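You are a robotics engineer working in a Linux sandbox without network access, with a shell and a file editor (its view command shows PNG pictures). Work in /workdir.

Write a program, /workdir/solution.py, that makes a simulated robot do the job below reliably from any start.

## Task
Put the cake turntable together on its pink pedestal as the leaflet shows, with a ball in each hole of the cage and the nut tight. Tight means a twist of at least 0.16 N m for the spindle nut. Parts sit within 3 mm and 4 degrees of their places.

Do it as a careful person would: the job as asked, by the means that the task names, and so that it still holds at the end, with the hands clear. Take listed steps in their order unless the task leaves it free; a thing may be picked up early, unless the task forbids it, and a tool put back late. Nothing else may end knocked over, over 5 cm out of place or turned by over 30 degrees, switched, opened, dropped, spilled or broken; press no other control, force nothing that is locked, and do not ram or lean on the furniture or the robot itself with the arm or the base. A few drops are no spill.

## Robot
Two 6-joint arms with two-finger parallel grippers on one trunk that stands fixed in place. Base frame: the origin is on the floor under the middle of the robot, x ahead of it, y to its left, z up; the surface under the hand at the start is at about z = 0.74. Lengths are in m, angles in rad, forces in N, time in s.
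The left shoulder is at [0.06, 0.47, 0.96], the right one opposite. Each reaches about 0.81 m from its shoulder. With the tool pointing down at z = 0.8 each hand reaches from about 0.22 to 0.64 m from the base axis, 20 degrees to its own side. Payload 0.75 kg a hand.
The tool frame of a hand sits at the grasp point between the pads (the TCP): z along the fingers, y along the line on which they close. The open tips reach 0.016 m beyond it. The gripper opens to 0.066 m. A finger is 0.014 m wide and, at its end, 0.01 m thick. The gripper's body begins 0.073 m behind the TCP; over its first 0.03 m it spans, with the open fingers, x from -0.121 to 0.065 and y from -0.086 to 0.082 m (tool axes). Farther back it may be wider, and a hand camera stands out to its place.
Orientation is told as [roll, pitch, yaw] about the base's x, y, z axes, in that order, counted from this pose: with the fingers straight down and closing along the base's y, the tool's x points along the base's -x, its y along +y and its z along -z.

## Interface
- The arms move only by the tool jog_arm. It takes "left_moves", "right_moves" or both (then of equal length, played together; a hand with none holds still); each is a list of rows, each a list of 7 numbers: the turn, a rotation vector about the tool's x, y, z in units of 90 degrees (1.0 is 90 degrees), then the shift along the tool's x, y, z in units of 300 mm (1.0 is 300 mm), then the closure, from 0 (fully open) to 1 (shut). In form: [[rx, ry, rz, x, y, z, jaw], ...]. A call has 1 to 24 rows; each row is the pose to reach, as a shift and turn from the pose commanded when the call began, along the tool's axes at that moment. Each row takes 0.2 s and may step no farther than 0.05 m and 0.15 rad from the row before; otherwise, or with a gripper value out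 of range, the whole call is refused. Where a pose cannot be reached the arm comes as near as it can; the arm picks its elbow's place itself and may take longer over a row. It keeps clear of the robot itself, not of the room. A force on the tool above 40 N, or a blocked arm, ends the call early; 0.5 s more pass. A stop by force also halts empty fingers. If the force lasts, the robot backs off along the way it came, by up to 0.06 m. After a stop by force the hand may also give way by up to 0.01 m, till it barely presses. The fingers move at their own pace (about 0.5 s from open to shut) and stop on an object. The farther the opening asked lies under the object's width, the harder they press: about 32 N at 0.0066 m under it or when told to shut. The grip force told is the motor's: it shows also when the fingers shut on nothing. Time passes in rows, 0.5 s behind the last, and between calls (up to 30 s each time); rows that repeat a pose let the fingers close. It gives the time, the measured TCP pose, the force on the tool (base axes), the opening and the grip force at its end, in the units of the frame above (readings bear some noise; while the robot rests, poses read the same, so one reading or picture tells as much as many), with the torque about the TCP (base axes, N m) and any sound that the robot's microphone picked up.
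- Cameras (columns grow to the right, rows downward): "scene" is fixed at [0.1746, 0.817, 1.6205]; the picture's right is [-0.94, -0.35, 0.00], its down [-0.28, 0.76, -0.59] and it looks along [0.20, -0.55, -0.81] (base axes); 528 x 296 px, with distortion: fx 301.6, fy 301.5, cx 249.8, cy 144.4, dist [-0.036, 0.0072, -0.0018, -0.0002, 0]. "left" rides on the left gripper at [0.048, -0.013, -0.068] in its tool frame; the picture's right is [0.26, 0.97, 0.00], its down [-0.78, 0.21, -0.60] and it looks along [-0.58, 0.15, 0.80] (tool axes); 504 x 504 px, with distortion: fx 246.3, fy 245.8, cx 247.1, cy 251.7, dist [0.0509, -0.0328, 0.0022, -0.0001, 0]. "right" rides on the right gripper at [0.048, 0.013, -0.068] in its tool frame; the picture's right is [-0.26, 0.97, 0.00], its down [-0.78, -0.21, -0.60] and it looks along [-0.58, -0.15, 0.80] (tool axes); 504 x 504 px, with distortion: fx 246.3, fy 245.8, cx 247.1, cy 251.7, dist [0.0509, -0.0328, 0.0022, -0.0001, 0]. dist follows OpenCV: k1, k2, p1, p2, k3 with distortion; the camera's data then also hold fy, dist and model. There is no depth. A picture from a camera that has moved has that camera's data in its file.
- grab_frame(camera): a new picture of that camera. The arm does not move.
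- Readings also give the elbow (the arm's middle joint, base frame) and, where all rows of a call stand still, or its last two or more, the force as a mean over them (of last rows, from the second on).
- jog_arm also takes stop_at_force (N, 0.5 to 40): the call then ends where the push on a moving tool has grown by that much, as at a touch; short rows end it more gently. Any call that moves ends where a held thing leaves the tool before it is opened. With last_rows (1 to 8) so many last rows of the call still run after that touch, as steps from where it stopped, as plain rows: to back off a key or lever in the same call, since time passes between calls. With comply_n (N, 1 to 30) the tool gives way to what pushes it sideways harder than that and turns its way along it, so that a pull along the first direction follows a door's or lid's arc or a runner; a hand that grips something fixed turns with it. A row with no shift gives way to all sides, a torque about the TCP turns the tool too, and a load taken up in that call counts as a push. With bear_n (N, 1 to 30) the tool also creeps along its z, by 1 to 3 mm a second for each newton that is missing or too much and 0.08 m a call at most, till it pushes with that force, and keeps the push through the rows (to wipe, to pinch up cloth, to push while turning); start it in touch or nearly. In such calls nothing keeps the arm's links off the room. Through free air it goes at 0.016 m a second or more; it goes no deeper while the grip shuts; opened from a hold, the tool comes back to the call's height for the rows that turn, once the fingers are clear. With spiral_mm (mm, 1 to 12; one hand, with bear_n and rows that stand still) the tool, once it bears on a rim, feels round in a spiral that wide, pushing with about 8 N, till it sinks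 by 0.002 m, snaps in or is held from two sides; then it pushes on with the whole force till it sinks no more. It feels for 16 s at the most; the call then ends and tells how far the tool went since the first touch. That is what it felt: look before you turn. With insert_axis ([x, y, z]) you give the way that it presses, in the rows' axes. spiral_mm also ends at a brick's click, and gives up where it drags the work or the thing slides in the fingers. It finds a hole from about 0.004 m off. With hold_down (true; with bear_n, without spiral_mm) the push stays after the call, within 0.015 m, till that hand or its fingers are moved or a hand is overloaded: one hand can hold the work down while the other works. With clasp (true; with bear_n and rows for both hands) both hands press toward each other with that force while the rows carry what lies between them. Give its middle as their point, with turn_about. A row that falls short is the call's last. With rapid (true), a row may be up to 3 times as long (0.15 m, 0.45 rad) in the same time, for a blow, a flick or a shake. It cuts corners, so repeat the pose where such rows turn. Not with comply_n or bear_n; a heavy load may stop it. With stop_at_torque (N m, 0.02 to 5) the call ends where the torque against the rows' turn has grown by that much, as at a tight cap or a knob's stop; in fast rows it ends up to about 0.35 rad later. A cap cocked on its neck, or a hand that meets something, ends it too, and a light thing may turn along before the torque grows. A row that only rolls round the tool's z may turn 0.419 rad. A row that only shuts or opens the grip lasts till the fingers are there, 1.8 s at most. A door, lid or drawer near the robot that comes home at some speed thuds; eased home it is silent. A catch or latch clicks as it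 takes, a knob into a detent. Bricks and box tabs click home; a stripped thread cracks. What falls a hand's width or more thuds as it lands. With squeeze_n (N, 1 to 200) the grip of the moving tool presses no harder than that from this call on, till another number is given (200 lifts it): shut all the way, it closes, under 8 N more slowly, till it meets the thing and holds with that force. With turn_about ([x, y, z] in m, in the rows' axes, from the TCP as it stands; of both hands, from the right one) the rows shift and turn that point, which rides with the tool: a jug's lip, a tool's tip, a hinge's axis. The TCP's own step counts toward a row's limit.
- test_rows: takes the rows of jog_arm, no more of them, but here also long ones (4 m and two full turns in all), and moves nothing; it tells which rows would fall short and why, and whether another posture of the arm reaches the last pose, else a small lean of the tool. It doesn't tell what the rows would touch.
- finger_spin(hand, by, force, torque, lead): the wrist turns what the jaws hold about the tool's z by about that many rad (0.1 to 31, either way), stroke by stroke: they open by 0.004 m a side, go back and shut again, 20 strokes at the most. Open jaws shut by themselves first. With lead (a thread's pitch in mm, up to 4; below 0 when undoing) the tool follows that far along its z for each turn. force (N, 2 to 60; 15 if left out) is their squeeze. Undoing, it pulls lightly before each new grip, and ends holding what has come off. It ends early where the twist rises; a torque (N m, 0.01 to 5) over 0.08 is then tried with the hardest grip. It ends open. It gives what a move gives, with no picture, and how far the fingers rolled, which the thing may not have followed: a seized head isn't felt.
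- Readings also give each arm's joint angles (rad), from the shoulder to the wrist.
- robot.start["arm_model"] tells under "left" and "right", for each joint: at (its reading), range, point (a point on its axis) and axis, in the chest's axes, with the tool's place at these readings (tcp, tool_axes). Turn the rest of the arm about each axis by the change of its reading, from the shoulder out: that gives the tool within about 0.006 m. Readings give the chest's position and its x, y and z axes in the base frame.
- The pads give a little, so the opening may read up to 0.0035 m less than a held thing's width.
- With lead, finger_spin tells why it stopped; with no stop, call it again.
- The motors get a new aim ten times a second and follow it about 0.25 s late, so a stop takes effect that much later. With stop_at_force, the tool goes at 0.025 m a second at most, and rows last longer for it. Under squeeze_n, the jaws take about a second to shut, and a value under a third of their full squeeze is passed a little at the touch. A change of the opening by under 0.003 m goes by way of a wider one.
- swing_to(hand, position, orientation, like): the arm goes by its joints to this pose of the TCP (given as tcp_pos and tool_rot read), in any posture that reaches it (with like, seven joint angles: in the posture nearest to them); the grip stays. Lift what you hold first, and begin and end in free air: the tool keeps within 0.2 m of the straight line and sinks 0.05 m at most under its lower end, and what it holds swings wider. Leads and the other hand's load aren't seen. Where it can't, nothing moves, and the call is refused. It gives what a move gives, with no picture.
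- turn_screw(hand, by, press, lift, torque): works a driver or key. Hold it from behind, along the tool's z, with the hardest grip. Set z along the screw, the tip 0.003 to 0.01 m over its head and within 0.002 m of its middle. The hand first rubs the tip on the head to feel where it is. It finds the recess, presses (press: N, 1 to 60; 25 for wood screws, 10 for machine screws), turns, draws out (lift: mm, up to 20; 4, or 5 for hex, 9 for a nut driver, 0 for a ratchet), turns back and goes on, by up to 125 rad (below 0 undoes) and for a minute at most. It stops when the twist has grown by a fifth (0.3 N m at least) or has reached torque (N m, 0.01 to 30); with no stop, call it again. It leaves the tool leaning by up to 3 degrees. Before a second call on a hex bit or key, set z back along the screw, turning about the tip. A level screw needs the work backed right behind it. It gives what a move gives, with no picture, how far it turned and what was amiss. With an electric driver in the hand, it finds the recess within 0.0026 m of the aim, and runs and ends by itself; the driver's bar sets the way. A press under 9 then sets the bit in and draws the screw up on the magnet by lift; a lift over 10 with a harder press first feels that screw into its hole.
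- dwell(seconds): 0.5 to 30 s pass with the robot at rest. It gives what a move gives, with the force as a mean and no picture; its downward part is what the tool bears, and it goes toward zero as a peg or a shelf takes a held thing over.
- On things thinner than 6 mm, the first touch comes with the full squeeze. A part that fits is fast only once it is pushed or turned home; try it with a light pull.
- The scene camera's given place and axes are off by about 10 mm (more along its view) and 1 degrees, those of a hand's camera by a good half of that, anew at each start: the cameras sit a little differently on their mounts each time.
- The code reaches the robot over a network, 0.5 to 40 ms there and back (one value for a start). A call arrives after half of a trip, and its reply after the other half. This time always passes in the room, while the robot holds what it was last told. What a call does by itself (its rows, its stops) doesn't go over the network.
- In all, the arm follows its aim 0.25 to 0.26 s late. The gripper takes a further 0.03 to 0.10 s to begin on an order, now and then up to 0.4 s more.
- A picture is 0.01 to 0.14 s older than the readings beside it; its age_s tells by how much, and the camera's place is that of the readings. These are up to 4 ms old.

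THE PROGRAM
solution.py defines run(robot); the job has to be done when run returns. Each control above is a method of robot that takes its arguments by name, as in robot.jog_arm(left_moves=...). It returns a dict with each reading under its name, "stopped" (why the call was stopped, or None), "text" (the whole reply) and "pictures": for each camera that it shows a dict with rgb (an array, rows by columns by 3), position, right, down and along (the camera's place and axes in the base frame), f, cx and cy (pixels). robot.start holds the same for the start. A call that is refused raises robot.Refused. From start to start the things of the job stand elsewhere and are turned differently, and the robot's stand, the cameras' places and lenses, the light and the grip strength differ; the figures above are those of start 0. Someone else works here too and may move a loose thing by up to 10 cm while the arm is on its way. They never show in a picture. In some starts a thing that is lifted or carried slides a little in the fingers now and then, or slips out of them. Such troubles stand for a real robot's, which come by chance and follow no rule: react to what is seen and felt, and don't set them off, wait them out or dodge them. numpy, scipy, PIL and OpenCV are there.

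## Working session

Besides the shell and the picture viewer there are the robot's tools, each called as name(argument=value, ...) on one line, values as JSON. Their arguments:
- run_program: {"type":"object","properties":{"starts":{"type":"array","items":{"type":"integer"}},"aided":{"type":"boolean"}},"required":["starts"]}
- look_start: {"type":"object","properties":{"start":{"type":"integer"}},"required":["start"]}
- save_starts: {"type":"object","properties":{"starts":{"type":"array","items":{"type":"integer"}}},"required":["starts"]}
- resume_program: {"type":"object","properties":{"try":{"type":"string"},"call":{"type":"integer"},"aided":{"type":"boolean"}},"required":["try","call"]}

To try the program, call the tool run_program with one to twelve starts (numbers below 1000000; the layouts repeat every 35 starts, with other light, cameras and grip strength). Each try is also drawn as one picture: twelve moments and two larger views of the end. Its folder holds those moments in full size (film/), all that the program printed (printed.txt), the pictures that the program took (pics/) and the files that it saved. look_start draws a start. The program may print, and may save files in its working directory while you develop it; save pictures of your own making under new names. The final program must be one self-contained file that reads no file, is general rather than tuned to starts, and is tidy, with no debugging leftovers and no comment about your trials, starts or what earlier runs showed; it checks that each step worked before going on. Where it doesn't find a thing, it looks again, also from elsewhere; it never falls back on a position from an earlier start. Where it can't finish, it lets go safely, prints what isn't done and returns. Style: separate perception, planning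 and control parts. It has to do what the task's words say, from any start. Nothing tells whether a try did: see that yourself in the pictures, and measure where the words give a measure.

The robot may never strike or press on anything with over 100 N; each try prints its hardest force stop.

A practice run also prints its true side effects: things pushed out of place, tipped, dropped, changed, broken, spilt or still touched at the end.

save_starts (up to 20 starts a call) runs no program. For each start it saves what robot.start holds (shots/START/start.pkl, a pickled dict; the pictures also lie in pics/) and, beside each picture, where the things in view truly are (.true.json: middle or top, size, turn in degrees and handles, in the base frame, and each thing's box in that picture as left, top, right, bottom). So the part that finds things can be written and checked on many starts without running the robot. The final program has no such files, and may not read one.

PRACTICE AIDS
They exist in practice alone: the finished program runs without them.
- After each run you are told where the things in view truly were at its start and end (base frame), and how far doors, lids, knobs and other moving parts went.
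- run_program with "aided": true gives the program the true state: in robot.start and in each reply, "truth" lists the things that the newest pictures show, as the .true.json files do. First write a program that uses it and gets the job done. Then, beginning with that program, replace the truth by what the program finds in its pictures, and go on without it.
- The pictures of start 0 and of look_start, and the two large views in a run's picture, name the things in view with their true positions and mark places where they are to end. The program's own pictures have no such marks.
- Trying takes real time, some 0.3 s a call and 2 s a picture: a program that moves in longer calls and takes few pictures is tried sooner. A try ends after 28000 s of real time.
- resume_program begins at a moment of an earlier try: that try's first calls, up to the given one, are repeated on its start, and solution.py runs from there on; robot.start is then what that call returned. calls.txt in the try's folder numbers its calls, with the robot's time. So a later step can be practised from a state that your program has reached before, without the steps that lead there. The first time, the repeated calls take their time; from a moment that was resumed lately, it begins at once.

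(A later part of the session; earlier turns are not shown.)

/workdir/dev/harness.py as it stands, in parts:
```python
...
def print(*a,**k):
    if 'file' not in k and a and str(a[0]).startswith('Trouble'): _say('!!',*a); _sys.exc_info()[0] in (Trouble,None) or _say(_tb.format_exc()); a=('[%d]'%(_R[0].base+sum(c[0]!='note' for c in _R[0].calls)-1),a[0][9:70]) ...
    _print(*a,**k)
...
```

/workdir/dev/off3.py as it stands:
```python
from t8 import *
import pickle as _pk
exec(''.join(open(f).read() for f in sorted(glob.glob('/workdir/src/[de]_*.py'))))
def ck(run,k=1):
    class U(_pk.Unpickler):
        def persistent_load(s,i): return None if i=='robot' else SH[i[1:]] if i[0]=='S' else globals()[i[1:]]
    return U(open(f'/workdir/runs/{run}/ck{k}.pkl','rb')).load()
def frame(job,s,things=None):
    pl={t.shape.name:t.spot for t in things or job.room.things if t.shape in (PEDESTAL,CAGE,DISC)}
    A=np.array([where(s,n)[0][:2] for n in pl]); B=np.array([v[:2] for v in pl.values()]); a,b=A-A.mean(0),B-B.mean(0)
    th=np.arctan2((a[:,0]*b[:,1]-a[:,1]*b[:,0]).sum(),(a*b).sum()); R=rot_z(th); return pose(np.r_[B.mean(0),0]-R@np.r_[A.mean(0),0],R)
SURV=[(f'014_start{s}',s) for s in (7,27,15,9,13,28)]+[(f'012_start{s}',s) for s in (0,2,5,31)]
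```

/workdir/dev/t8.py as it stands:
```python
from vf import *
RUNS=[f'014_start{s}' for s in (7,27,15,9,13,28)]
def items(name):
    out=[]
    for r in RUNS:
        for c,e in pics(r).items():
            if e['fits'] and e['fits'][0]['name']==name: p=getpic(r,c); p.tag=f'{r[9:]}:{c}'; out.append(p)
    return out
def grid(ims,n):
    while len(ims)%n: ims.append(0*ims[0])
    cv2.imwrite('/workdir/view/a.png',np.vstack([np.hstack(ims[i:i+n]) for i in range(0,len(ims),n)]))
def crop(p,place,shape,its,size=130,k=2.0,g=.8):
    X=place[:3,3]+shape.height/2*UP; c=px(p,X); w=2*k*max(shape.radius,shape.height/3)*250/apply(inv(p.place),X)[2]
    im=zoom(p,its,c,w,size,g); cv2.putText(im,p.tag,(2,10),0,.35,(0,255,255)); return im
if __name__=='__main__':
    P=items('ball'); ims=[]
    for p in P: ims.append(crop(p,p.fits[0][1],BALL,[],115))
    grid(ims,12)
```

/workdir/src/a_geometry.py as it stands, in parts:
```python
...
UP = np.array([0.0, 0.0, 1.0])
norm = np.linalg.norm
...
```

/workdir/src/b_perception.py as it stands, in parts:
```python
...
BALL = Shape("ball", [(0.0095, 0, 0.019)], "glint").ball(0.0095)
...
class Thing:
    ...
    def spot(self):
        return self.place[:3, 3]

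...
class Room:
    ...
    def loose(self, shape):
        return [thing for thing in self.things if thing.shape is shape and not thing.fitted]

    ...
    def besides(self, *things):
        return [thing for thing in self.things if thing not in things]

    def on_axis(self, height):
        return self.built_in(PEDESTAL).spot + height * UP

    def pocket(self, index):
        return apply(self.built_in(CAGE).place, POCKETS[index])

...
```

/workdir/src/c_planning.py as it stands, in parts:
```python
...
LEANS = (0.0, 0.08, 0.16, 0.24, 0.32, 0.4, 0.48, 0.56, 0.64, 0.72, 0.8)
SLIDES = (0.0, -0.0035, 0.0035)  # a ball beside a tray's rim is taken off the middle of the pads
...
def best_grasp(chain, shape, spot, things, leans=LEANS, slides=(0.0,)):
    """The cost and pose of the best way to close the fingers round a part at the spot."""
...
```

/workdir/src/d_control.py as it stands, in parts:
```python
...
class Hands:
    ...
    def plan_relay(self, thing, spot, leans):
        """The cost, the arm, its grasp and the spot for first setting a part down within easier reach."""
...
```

```bash
cd /workdir; head -22 runs/037_start222/dev.txt | cut -c1-150; grep -n "STEP 4" -B6 -A14 runs/037_start222/dev.txt | cut -c1-170; echo; grep -n "STEP 12" -A50 runs/037_start224/dev.txt | cut -c1-200
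```

```text
0 STEP 0 finding the parts
40 cpu 47.249
40 platter [535.2, 513.4, 769.2]
40 pedestal [433.1, 143.0, 740.0]
40 disc [590.7, -91.4, 744.1]
40 cage [430.0, -90.4, 743.9]
40 leaflet [701.5, 160.6, 740.0]
40 tray [510.3, -145.7, 739.8]
40 tray [490.0, 513.4, 739.9]
40 bush [584.3, 253.6, 740.0]
40 nut [392.2, 538.1, 744.0]
40 post [535.0, 512.8, 743.9]
40 ball [363.1, -321.6, 740.0]
40 ball [608.4, 54.3, 740.0]
40 ball [594.1, -353.5, 740.0]
40 ball [596.2, -265.9, 744.0]
40 ball [651.7, -241.0, 744.0]
40 ball [437.6, -180.9, 744.0]
40 STEP 1 bringing the pedestal within reach
40 cpu 0.014
40 STEP 2 the bush
42   r move [320.0, -500.0, 970.0] lean 0.00 miss [-0.7, -0.6, -1.5] w 66.0 
156-156   l move [519.3, 132.3, 820.1] lean 0.56 miss [0.3, 0.9, 0.2] w 27.8 
157-157   l jaw 0.048 w 47.5 0.1 
158-158   l move [519.3, 132.3, 865.1] lean 0.56 miss [-0.7, 1.9, -2.6] w 47.5 
159-159   fit turntable [521.8, 127.9, 740.2] moved [0.2, 0.9, -1.0] tilt [5.5, -0.4] 0.88 73
160-159   fit cage [522.1, 127.9, 794.4] moved [-0.2, 0.1, -0.1] tilt [5.6, 5.4] 0.953 61
161-159 cpu 2.999
162:159 STEP 4 ball 1
163-160   l move [513.9, 134.1, 944.2] lean 0.07 miss [0.6, 0.9, 1.2] w 47.5 
164-161   fit holes [521.8, 126.9, 794.0] moved [-0.5, -0.9, -0.5] tilt [5.0, 1.6] 0.502 108
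165-161   fit holes [521.8, 126.9, 794.0] moved [-0.5, -0.9, -0.5] tilt [4.4, 1.0] 0.486 104
166-161   fit holes [521.8, 126.9, 793.9] moved [-0.5, -0.9, -0.6] tilt [3.0, 0.1] 0.502 108
167-161   fit holes [521.8, 126.9, 794.0] moved [-0.5, -0.9, -0.5] tilt [3.6, 0.7] 0.484 104
168-161   fit holes [521.8, 126.9, 794.1] moved [-0.5, -0.9, -0.4] tilt [6.4, 1.6] 0.898 193
169-161   fit holes [521.8, 126.9, 794.1] moved [-0.5, -0.9, -0.4] tilt [6.5, 1.4] 0.907 195
170-161   fit holes [521.8, 126.9, 794.1] moved [-0.5, -0.9, -0.4] tilt [7.1, 1.1] 0.902 194
171- r 0.06 r 0.03 r 0.01 r 0.01 r 0.03 r 0.08161 !! Trouble: no hand can bring the ball.
172-162   l move [513.4, 133.2, 943.8] lean 0.07 miss [0.7, 0.9, -0.6] w 47.5 
173-163   fit holes [521.6, 126.8, 794.3] moved [-0.2, -0.1, 0.2] tilt [2.7, -0.3] 0.488 105
174-163   fit holes [521.7, 126.7, 794.3] moved [-0.1, -0.2, 0.1] tilt [2.6, -1.3] 0.493 106
175-163   fit holes [521.7, 126.8, 794.3] moved [-0.1, -0.1, 0.2] tilt [6.1, 2.9] 0.884 190
176-163   fit holes [521.7, 126.8, 794.3] moved [-0.1, -0.1, 0.2] tilt [6.6, 2.8] 0.879 189

423:355 STEP 12 starting the nut
424-357   l move [289.1, 594.2, 817.2] lean 0.00 miss [-0.0, -0.5, 1.1] w 44.7 
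425-358   fit nut [288.3, 593.0, 744.2] moved [-0.7, -0.2, 0.2] tilt [-1.1, -0.3] 0.812 39
426-359   l move [288.3, 593.0, 787.4] lean 0.00 miss [-0.3, -0.8, -1.0] w 44.7 
427-360   fit nut [288.2, 593.2, 744.0] moved [-0.8, -0.0, -0.2] tilt [0.1, -0.0] 0.708 34
428-361   l move [288.2, 593.2, 770.5] lean 0.00 miss [0.0, -0.4, 0.1] w 44.7 
429-362   l move [288.2, 593.2, 765.2] lean 0.00 miss [-1.9, -0.5, -0.5] w 44.7 
430-363   l move [288.2, 593.2, 762.2] lean 0.00 miss [-1.9, -0.4, -0.1] w 44.7 
431-364   l jaw 0 w 26.6 32.7 
432-365   l move [288.2, 593.2, 802.2] lean 0.00 miss [1.6, 0.5, 1.7] w 26.6 
433-366   l move [348.5, 599.8, 796.6] lean 0.00 miss [1.6, -0.2, 0.2] w 26.6 
434-367   fit nut [351.6, 599.8, 777.8] moved [0.7, -0.1, -0.6] tilt [41.7, 10.4] 0.611 22
435-367   held nut [-2.2, -0.2, 18.2] [-43.0, 3.3, -999.1] at [351.6, 599.8, 777.8] [41.7, 10.4]
436-368   l move [347.5, 599.8, 774.2] lean 0.00 miss [0.2, -2.3, -1.0] w 26.6 
437-369   l move [347.5, 599.8, 766.2] lean 0.00 miss [-1.3, -0.3, -0.3] w 26.6 
438-370   l move [347.5, 599.8, 761.2] lean 0.00 miss [-2.1, -0.7, 0.6] w 26.6 
439-371   l jaw 0.044 w 44.2 0.0 
440-372   l move [347.5, 599.8, 806.2] lean 0.00 miss [-0.5, 0.6, -1.2] w 44.2 
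441-373   l move [350.0, 600.0, 817.2] lean 0.00 miss [-1.7, -0.1, -0.4] w 44.2 
442-374   fit nut [347.7, 599.9, 744.1] moved [-0.6, -0.1, 0.1] tilt [-0.9, -0.4] 0.771 37
443-375   l move [347.7, 599.9, 787.3] lean 0.00 miss [-0.4, 1.0, -0.7] w 44.2 
444-376   fit nut [347.5, 599.6, 743.9] moved [-0.6, -0.2, -0.2] tilt [-0.9, 0.2] 0.562 27
445-377   l move [347.5, 599.6, 770.4] lean 0.00 miss [-1.9, -0.2, -1.0] w 44.2 
446-378   l move [347.5, 599.6, 762.1] lean 0.00 miss [-2.1, -1.0, -0.3] w 44.2 
447-379   l move [347.5, 599.6, 778.1] lean 0.00 miss [2.1, 0.7, 1.4] w 44.2 
448-380   l move [347.5, 599.6, 768.1] lean 0.00 miss [2.7, 0.6, -0.1] w 44.2 
449-381   l move [347.5, 599.6, 762.1] lean 0.00 miss [0.3, -0.5, 0.8] w 44.2 
450-382   l jaw 0 w 27.0 33.4 
451-383   l move [347.5, 599.6, 802.1] lean 0.00 miss [-0.3, -0.2, 1.0] w 27.0 
452-384 !! Trouble: the left arm stopped short (stopped in row 9 (left hand): the held thing left the tool; the commanded pose is now the measured one).
453-385   l jaw 0.044 w 44.0 0.1 
454-386   l move [347.4, 590.2, 939.1] lean 0.00 miss [-2.4, 0.1, 0.5] w 44.0 
455-388   l move [326.6, 612.1, 947.3] lean 0.18 miss [0.3, -0.5, 1.9] w 44.0 
456-390   l move [347.8, 590.2, 950.0] lean 0.00 miss [-1.1, -0.0, -1.8] w 44.0 
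457-392   l move [348.5, 559.8, 947.3] lean 0.18 miss [1.1, 0.2, 3.1] w 44.0 
458-395   l move [362.0, 661.2, 817.2] lean 0.00 miss [1.2, 0.3, -0.8] w 44.0 
459-396   fit nut [361.6, 657.1, 744.0] moved [-0.7, -0.0, -0.0] tilt [0.1, 0.1] 0.333 16
460-396 !! Trouble: the nut is not where it was.
461-397   l move [362.0, 661.2, 857.2] lean 0.00 miss [-2.5, -1.2, -1.5] w 44.0 
462-398   l move [337.5, 679.3, 947.3] lean 0.18 miss [0.5, -0.2, 0.7] w 44.0 
463-400   l move [362.0, 661.2, 950.0] lean 0.00 miss [-1.5, -0.2, -0.8] w 44.0 
464-402   l move [367.9, 631.3, 947.3] lean 0.18 miss [1.2, 0.3, 1.2] w 44.0 
465-405   l move [380.0, 600.0, 980.0] lean 0.10 miss [-0.8, -1.1, -0.0] w 44.0 
466-407   l move [550.0, 520.0, 980.0] lean 0.00 miss [-1.4, -2.2, -0.3] w 44.0 
467-409   l move [380.0, 350.0, 980.0] lean 0.15 miss [-0.5, 1.2, 1.9] w 44.0 
468-411   l move [530.0, 250.0, 980.0] lean 0.10 miss [-0.5, 2.0, -0.3] w 44.0 
469-413   l move [380.0, 100.0, 980.0] lean 0.10 miss [-0.3, 1.1, 0.1] w 44.0 
470-415   r move [380.0, -280.0, 980.0] lean 0.15 miss [-2.9, -0.4, 0.6] w 33.9 
471-417   r move [550.0, -280.0, 980.0] lean 0.00 miss [-2.0, -1.7, 1.7] w 33.9 
472-419   l move [320.0, 500.0, 970.0] lean 0.00 miss [-0.3, -0.1, -0.1] w 44.0 
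473-420   r move [500.0, -100.0, 980.0] lean 0.20 miss [0.8, -0.6, 3.3] w 33.9 
```

View /workdir/runs/037_start224/film.png

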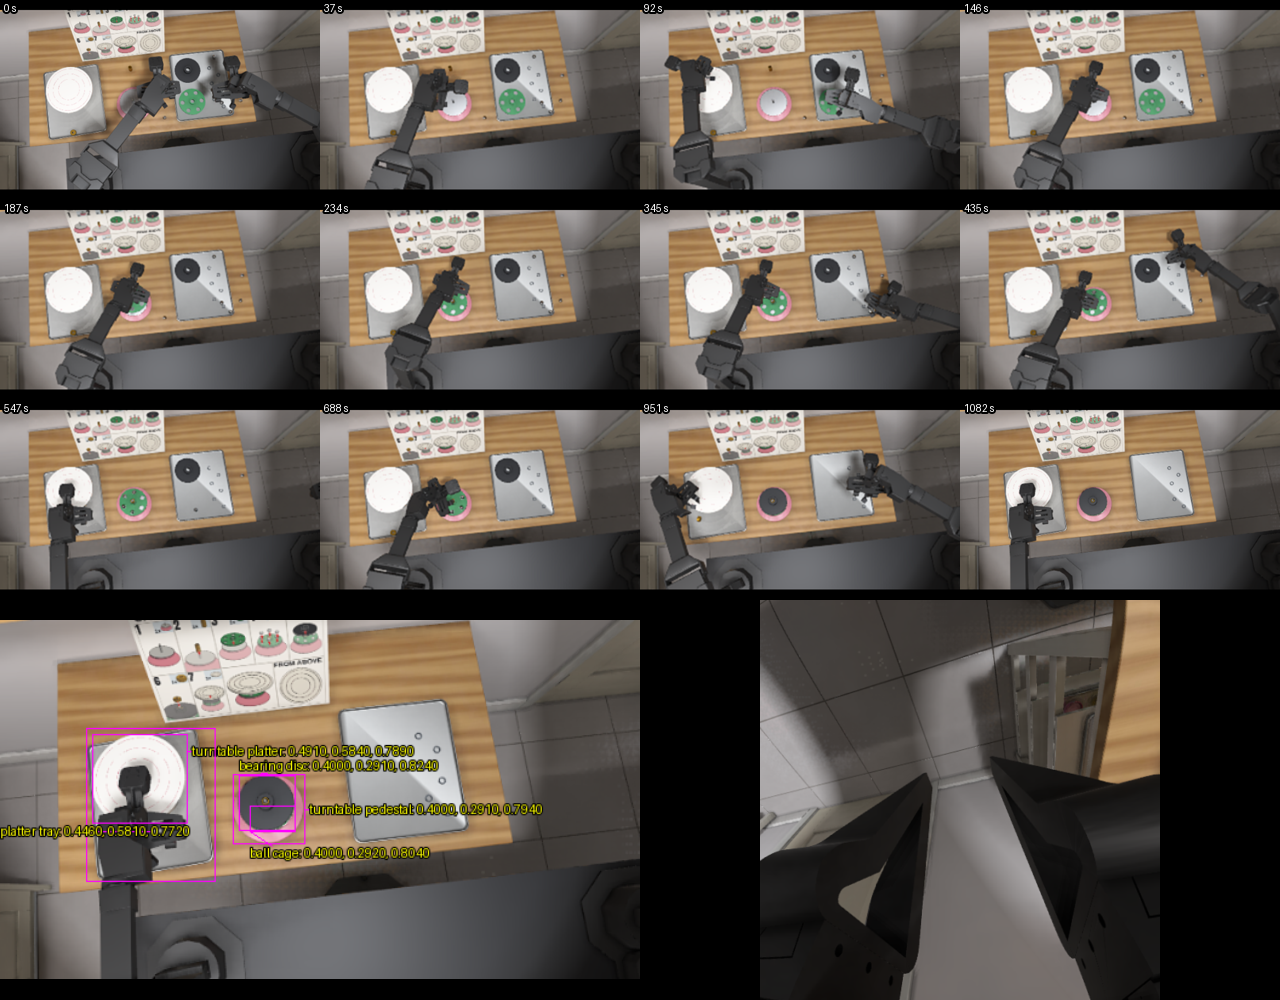

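```bash
cd /workdir/dev && export OMP_NUM_THREADS=1 OPENBLAS_NUM_THREADS=1 && SZ=400 NC=3 python3 vf.py 037_start224:396:200 037_start224:389:504:-0.8 037_start224:391:504:-0.8 037_start224:399:504:-0.8 037_start224:401:504:-0.8 037_start224:403:504:-0.8; cat > /tmp/t62.py <<'EOF'
from off3 import *
job=ck('037_start222',4); room=job.room; H=job.hands
print(room.on_axis(0), norm((room.on_axis(0)-H.left.chain.shoulder)[:2]))
for i in range(6):
    s=room.pocket(i)+.0062*UP
    print(i,s.round(3),[round(best_grasp(a.chain,BALL,s,room.things)[0],2) for a in H.arms])
for b in room.loose(BALL): print(b.spot.round(3),[round(best_grasp(a.chain,BALL,b.spot,room.besides(b),LEANS,SLIDES)[0],2) for a in H.arms], H.plan_relay(b,room.pocket(0)+.0062*UP,LEANS) is not None)
EOF
PYTHONPATH=. python3 /tmp/t62.py
```

```text
Traceback (most recent call last):
  File "/tmp/t62.py", line 1, in <module>
    from off3 import *
  File "/workdir/dev/off3.py", line 1, in <module>
    from t8 import *
  File "/workdir/dev/t8.py", line 1, in <module>
    from vf import *
  File "/workdir/dev/vf.py", line 2, in <module>
    from off2 import *
  File "/workdir/dev/off2.py", line 1, in <module>
    from lib import *
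  File "/workdir/dev/lib.py", line 1, in <module>
    import sys,pickle,cv2,numpy as np
ModuleNotFoundError: No module named 'cv2'
```

View /workdir/view/a.png

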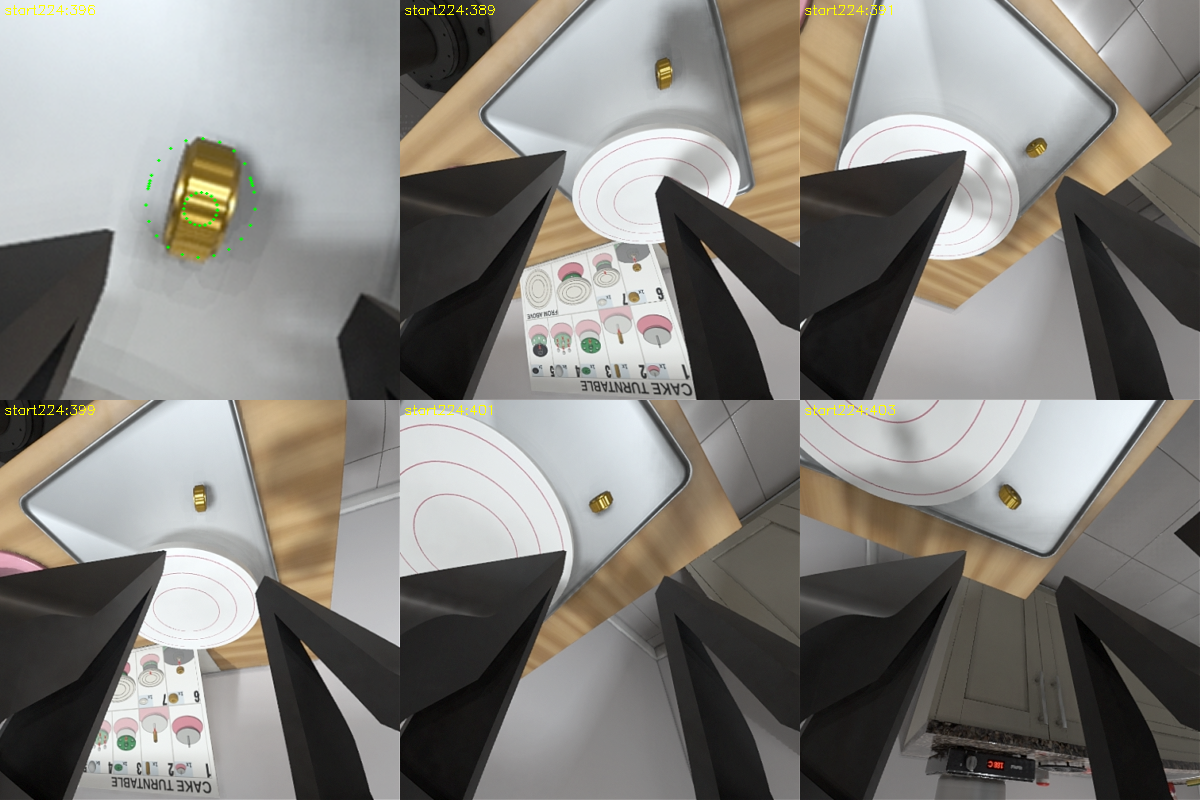

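```bash
cd /workdir/dev && export OMP_NUM_THREADS=1 OPENBLAS_NUM_THREADS=1 && cp /tmp/t62.py . && python3 t62.py; grep -n "STEP 2" -A40 ../runs/037_start222/dev.txt | cut -c1-170 | sed -n 14,42p
```

```text
[0.52 0.13 0.74] 0.5751414077197761
0 [0.57 0.13 0.8 ] [np.float64(2.04), inf]
1 [0.55 0.17 0.8 ] [np.float64(0.94), inf]
2 [0.5  0.17 0.8 ] [np.float64(0.77), inf]
3 [0.47 0.13 0.8 ] [np.float64(0.77), np.float64(5.54)]
4 [0.5  0.09 0.8 ] [np.float64(1.05), np.float64(4.74)]
5 [0.55 0.09 0.8 ] [np.float64(2.23), np.float64(6.06)]
[ 0.36 -0.32  0.74] [inf, np.float64(0.0)] True
[0.61 0.05 0.74] [inf, inf] True
[ 0.59 -0.35  0.74] [inf, np.float64(0.0)] True
[ 0.6  -0.27  0.74] [inf, np.float64(0.41)] True
[ 0.65 -0.24  0.74] [inf, np.float64(0.48)] True
[ 0.44 -0.18  0.74] [inf, np.float64(0.02)] True
34-52   fit turntable [434.0, 144.0, 740.1] moved [0.9, 1.0, 0.1] tilt [-0.3, -0.3] 0.009 1
35-52 !! Trouble: the pedestal is not where it was.
36-54   l move [587.4, 253.4, 816.7] lean 0.08 miss [-2.0, 3.1, -7.0] w 16.8 
37-55   l move [587.4, 253.4, 776.7] lean 0.08 miss [0.2, 0.9, 0.7] w 16.8 
38-56   l jaw 0.04 w 39.7 0.0 
39-57   l move [587.4, 253.4, 816.7] lean 0.08 miss [-1.7, 1.3, -3.9] w 39.7 
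40-59   l move [443.5, 171.6, 947.3] lean 0.18 miss [0.4, 0.7, -0.4] w 39.7 
41-61   l move [433.1, 143.0, 950.0] lean 0.00 miss [-0.7, 0.8, 0.1] w 39.7 
42-63   l move [406.1, 128.9, 947.3] lean 0.18 miss [0.7, 0.5, -0.2] w 39.7 
43-65   l move [587.4, 253.4, 840.7] lean 0.08 miss [0.5, 0.2, 3.0] w 39.7 
44-66   fit bush [586.2, 255.0, 738.7] moved [-0.4, -0.0, -0.6] tilt [-3.1, -0.9] 0.74 37
45-67   l move [587.9, 254.4, 810.1] lean 0.08 miss [-0.5, -0.6, 1.8] w 39.7 
46-68   fit bush [586.6, 255.2, 738.5] moved [-0.5, -0.0, -0.2] tilt [-1.6, -3.5] 0.88 44
47-69   l move [588.2, 254.5, 787.3] lean 0.08 miss [0.0, 0.2, 0.9] w 39.7 
48-70   l move [588.2, 254.5, 775.9] lean 0.08 miss [-0.9, 0.6, -0.6] w 39.7 
49-71   l jaw 0 w 17.0 33.3 
50-72   l move [588.2, 254.5, 815.9] lean 0.08 miss [-0.0, 2.4, -4.7] w 17.9 
51-73 !! Trouble: the left arm stopped short (stopped in row 3 (left hand): the held thing left the tool; the commanded pose is now the measured one).
52-74   l jaw 0.044 w 43.8 0.1 
53-75   l move [589.3, 256.5, 877.5] lean 0.08 miss [-3.7, 1.1, -11.2] w 43.8 
54-77   l move [577.4, 261.4, 949.6] lean 0.07 miss [1.5, 1.2, -2.8] w 43.8 
55-79   l move [567.6, 234.7, 947.3] lean 0.18 miss [0.0, 1.2, 2.1] w 43.8 
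56-81   l move [588.9, 257.6, 841.4] lean 0.08 miss [0.6, -0.3, 2.6] w 39.6 
57-82   fit bush [586.8, 259.1, 739.4] moved [-0.3, 0.1, -0.6] tilt [-4.4, 0.5] 0.66 33
58-83   l move [588.4, 258.5, 810.7] lean 0.08 miss [1.5, -1.4, 2.0] w 39.6 
59-84   fit bush [587.5, 258.8, 739.2] moved [-0.5, 0.0, -0.2] tilt [-0.3, -4.8] 0.8 40
60-85   l move [589.1, 258.1, 787.9] lean 0.08 miss [-0.7, 0.8, 0.2] w 39.6 
61-86   l move [589.1, 258.1, 776.6] lean 0.08 miss [-2.4, 1.5, -3.0] w 39.6 
```

```bash
cd /workdir/dev && cat dry.py; sed -n 1,149p ../src/a_geometry.py; cat truth.py | head -30
```

```text
from t22 import *
import sys
from multiprocessing import Pool
def full_world(s,rng=None):
    L=layout(s); g=lambda n:[t for t in L if t['name']==n]; T=[]
    T.append(Thing(PEDESTAL,pose(np.r_[g('turntable pedestal')[0]['centre'][:2],TABLE]),True))
    w=world(s)
    if w is None: return None
    T+=[t for t in w[0] if t.shape in (TRAY,POST,LEAFLET,PLATTER)]
    for n,sh in (('brass bush',BUSH),('ball cage',CAGE),('steel ball',BALL),('bearing disc',DISC),('spindle nut',NUT)):
        for t in g(n):
            p=np.r_[t['centre'][:2],0]; p[2]=floor_at(p,T); T.append(Thing(sh,pose(p)))
    return T
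class FArm:
    def __init__(s,hand):
        s.hand=hand; sg=-1 if hand=='left' else 1; s.chain=Kinematics([.06,-sg*.47,.96],sg); s.tool=pose([.32,-sg*.5,.97],attitude(0)); s.width=.04
    def move(s,*t,**k):
        for x in t:
            if s.chain.joints_for(x) is None: raise Trouble('reach')
        s.tool=t[-1]
lean=lambda t:np.arccos(min(1,-t[2,2]))
class FH(Hands):
    def __init__(s,room): s.left,s.right=s.arms=[FArm('left'),FArm('right')]; s.room,s.load,s.last_seen,s.log,s.searches=room,None,{},[],0
    def check_stack(s,p): pass
    def view(s,arm,tool): s.travel(arm,tool)
    def take(s,arm,thing,tool):
        g=GRIPS[thing.shape]; arm.width=g.opening; s.travel(arm,shifted(tool,(thing.shape.height-g.height+.045)*UP))
        s.room.things.remove(thing); s.load=Load(arm,thing,(lambda h:thing.shape.turned_over(h) if h[2,2]>0 else h)(inv(tool)@thing.place),[],[]); arm.move(shifted(tool,.04*UP)); arm.width=g.width
        s.log.append('%s%d%s'%(arm.hand[0],round(lean(tool)*10),'^'*int(thing.lying and tool[2,0]>0)))
    def put(s,spot,up,fitted,rot=None):
        arm=s.load.arm; tool=s.placing(spot,rot); s.travel(arm,shifted(tool,up*UP)); t=s.load.thing; s.load=None; t.place=pose(spot); t.fitted=fitted; s.room.things.append(t); arm.tool=shifted(tool,.045*UP)
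        if t.shape is BALL and lean(tool)>.25: s.log.append('/%d'%round(lean(tool)*10))
    def set_down(s,spot): s.put(spot,.035,False); s.log.append('>')
def dry(s):
    T=full_world(s)
    if T is None: return f'{s} -'
    room=Room(); room.things=T; h=FH(room); t0=time.process_time()
    try:
        sp=nearer_spot(h.left.chain,room.on_axis(0),T[1:])
        if sp is not None: h.log.append(' pull%s %.1f'%((sp-room.on_axis(0)).round(3),best_grasp(h.left.chain,PEDESTAL,T[0].spot,T[1:])[0])); room.move_stack(sp)
        for sh,rest in ((BUSH,RACE),(CAGE,RACE),*[(BALL,i) for i in range(6)],(DISC,DISC_SEAT),(NUT,NUT_START)):
            h.log.append(' '+sh.name[0].upper()+':' if sh is not BALL else ' ')
            if not room.loose(sh): h.log.append('?'); continue
            if sh is BALL: h.fetch(sh,room.pocket(rest)+.0062*UP); h.put(room.pocket(rest)+.0062*UP,.04,True); T[-1].place=pose(room.pocket(rest))
            elif sh is NUT: h.fetch(sh,room.on_axis(rest),[h.left],[0.]); h.put(room.on_axis(rest),.033,True,nut_attitude(h.left.chain,room.on_axis(NUT_START),STROKE))
            else: h.fetch(sh,room.on_axis(rest)); h.put(room.on_axis(rest),THREAD_TOP-rest+.03,True)
        P=room.loose(PLATTER)[0]; ch=h.left.chain; O=room.besides(P); side,b,dip,depth=best_rim_grasp(ch,P.spot,room.on_axis(HUB_TOP),SKIRT+P.spot[2]-floor_at(P.spot,O),O)
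        c,b2=best_platter_placing(ch,hanging(depth),room.on_axis(HUB_TOP),side,O)
        h.log.append(' P:%d dip%.2f d%.0f c%.1f t%.1f'%(side,dip,depth*1e3,c,b2-ch.heading_to(room.on_axis(0))))
        for dr in (0,.06):
            held=hanging(depth); held=held@pose(RIM)@pose(rotation=rot_y(dr))@inv(pose(RIM)); c,b2=best_platter_placing(ch,held,room.on_axis(HUB_TOP),side,O)
            route(ch,platter_hold(held,np.r_[P.spot[:2],room.on_axis(HUB_TOP)[2]],-.04,b,O),within_reach(ch,platter_hold(held,room.on_axis(HUB_TOP),-.04,b2,O)),np.vstack([BODY,apply(held,surface_points(PLATTER))]),O); h.log.append(' ok%.1f'%c)
    except Trouble as e: h.log.append(' !! '+str(e))
    return '%d %.2f'%(s,norm((room.on_axis(0)-h.left.chain.shoulder)[:2]))+''.join(h.log)+' %.0fs'%(time.process_time()-t0)
if __name__=='__main__':
    for r in map(dry,[int(a) for a in sys.argv[1:]] or range(35)): print(r,flush=True)
"""Puts the cake turntable together: bush, cage, six balls, disc, nut and platter, in that order.

The joint readings are some degrees off, so each arm is first calibrated with its own camera. Every
part is then found by fitting its outline to the pictures, and is measured again once it is held.

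Parts of this file: geometry, perception, planning, control, and the job itself.
Poses are 4 x 4 matrices in the base frame; lengths are in m and angles in rad.
"""
import copy
import functools
import itertools
from dataclasses import dataclass

import cv2
import numpy as np
from scipy.optimize import least_squares
from scipy.spatial.transform import Rotation

# ======================================================================================================
# Geometry
# ======================================================================================================

TABLE = 0.740
STAND = np.array([0.168, 0.62, 0.88])  # the front, side and top of the robot's own stand
DOWN = np.diag([-1.0, 1.0, -1.0])
UP = np.array([0.0, 0.0, 1.0])
norm = np.linalg.norm
inv = np.linalg.inv


class Trouble(Exception):
    """A step could not be done."""


def rot_y(angle):
    c, s = np.cos(angle), np.sin(angle)
    return np.array([[c, 0, s], [0, 1, 0], [-s, 0, c]])


def rot_z(angle):
    c, s = np.cos(angle), np.sin(angle)
    return np.array([[c, -s, 0], [s, c, 0], [0, 0, 1]])


def pose(position=(0, 0, 0), rotation=np.eye(3)):
    matrix = np.eye(4)
    matrix[:3, :3], matrix[:3, 3] = rotation, position
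    return matrix


def twist(six):
    """The pose made of a shift and a rotation vector."""
    return pose(six[:3], cv2.Rodrigues(np.array(six[3:6], float))[0])


def untwist(matrix):
    return np.r_[matrix[:3, 3], Rotation.from_matrix(matrix[:3, :3]).as_rotvec()]


def apply(matrix, points):
    return np.asarray(points) @ matrix[:3, :3].T + matrix[:3, 3]


def shifted(matrix, by):
    return pose(matrix[:3, 3] + by, matrix[:3, :3])


def attitude(heading, lean=0.0, roll=0.0):
    """A tool that points down, leaned toward the heading and then rolled about its own axis."""
    return rot_z(heading) @ rot_y(-lean) @ DOWN @ rot_z(roll)


def unit(vectors):
    return vectors / (norm(vectors, axis=-1, keepdims=True) + 1e-12)


def compass(count, first=0.0):
    """Level unit vectors, evenly spread."""
    angles = first + np.arange(count) * 2 * np.pi / count
    return np.c_[np.cos(angles), np.sin(angles), np.zeros(count)]


class Kinematics:
    """One arm's chain, and how far its true joint angles lie from the ones it reports."""

    UPPER, FORE, HAND = np.array([0.0595, 0.0, 0.3]), 0.3, 0.1997
    LOW = np.array([-2.9, -1.7, 0.5, -2.9, 0.15, -2.9])
    HIGH = np.array([2.9, 1.17, 3.0, 2.9, 2.1, 2.9])

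    def __init__(self, shoulder, sign):
        self.shoulder, self.sign = np.array(shoulder, float), sign
        self.errors = np.zeros(12)  # six joint offsets, three kinds of give, a shift of the shoulder

    def forward(self, joints):
        rotation = rot_z(self.sign * joints[0]) @ rot_y(joints[1])
        elbow = self.shoulder + rotation @ self.UPPER
        rotation = rotation @ rot_y(joints[2])
        wrist = elbow + self.FORE * rotation[:, 2]
        rotation = rotation @ rot_z(self.sign * joints[3]) @ rot_y(joints[4]) @ rot_z(self.sign * joints[5])
        return pose(wrist + self.HAND * rotation[:, 2], rotation)

    def inverse(self, tool):
        """Joint angles with the elbow up and the wrist bent forward, or None beyond the reach."""
        wrist = tool[:3, 3] - self.HAND * tool[:3, 2] - self.shoulder
        upper, crank = norm(self.UPPER), np.arctan2(self.UPPER[0], self.UPPER[2])
        cosine = (wrist @ wrist - upper ** 2 - self.FORE ** 2) / (2 * upper * self.FORE)
        if abs(cosine) > 1:
            return None
        bend, waist = np.arccos(cosine), np.arctan2(wrist[1], wrist[0])
        lift = np.arctan2(norm(wrist[:2]), wrist[2]) - np.arctan2(self.FORE * np.sin(bend), upper + self.FORE * cosine)
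        rest = (rot_z(waist) @ rot_y(lift + bend)).T @ tool[:3, :3]
        return np.array([self.sign * waist, lift - crank, bend + crank, self.sign * np.arctan2(rest[1, 2], rest[0, 2]),
                         np.arccos(np.clip(rest[2, 2], -1, 1)), self.sign * np.arctan2(rest[2, 1], -rest[2, 0])])

    @staticmethod
    def levers(joints):
        """How strongly the arm's own weight bears on each joint."""
        fore, (sin_roll, sin_bend), (cos_roll, cos_bend) = joints[1] + joints[2], np.sin(joints[3:5]), np.cos(joints[3:5])
        return np.array([0, np.sin(joints[1] + 0.2) + np.sin(fore), np.sin(fore), -np.sin(fore) * sin_bend * sin_roll,
                         np.sin(fore) * cos_bend + np.cos(fore) * sin_bend * cos_roll, 0])

    def slip(self, joints, errors):
        """True minus reported angles: an offset of each joint, and some give under the weight."""
        return errors[:6] + errors[[6, 6, 7, 8, 8, 8]] * self.levers(joints)

    def true_pose(self, joints, errors=None):
        errors = self.errors if errors is None else errors
        return shifted(self.forward(joints + self.slip(joints, errors)), errors[9:12])

    def joints_for(self, tool):
        """The reported angles at which the tool truly stands at this pose, or None."""
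        true = self.inverse(shifted(tool, -self.errors[9:]))
        if true is None:
            return None
        return true - self.slip(true - self.slip(true, self.errors), self.errors)

    def reaches(self, tool):
        joints = self.joints_for(tool)
        return joints is not None and (joints > self.LOW).all() and (joints < self.HIGH).all()

    def heading_to(self, point):
        return np.arctan2(point[1] - self.shoulder[1], point[0] - self.shoulder[0])

    def between(self, first, last, share):
        """Joint angles part of the way along a straight line of the tool."""
        joints = first + share * (last - first)
        place = (1 - share) * self.forward(first)[:3, 3] + share * self.forward(last)[:3, 3]
        straight = self.inverse(pose(place, self.forward(joints)[:3, :3]))
        return joints if straight is None else straight
import json,glob,numpy as np
def layout(s):
    seen={};out=[]
    for f in sorted(glob.glob(f'/workdir/shots/{s%35}/pics/*.true.json')):
        d=json.load(open(f)); d=d if isinstance(d,list) else d.get('things',d)
        for t in d:
            k=(t['name'],tuple(t['centre']))
            if k not in seen: seen[k]=1; out.append(t)
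    return out
def where(s,n): return [np.array(t['centre']) for t in layout(s) if n in t['name']]
if __name__=='__main__':
    L=np.array([.06,.47]);R=np.array([.06,-.47])
    for s in range(35):
        T=layout(s); g=lambda n:[t for t in T if n in t['name']]
        d=lambda t:'%2.0f/%2.0f'%(100*np.linalg.norm(t['centre'][:2]-L),100*np.linalg.norm(t['centre'][:2]-R))
        xy=lambda t:'%d,%d'%(round(t['centre'][0]*100),round(t['centre'][1]*100))
        print(s,'ped',*map(xy,g('pedestal')),*map(d,g('pedestal')),'cage',*map(xy,g('cage')),*map(d,g('cage')),'disc',*map(d,g('disc')),'tray',[(xy(t),int(t['yaw'])) for t in g('tray')],'pl',*map(xy,g('platter')[:1]),[t['centre'][2] for t in g('platter')[:1]],'lf',[(xy(t),int(t['yaw'])) for t in g('leaflet')],'b',*map(d,g('steel')))
```

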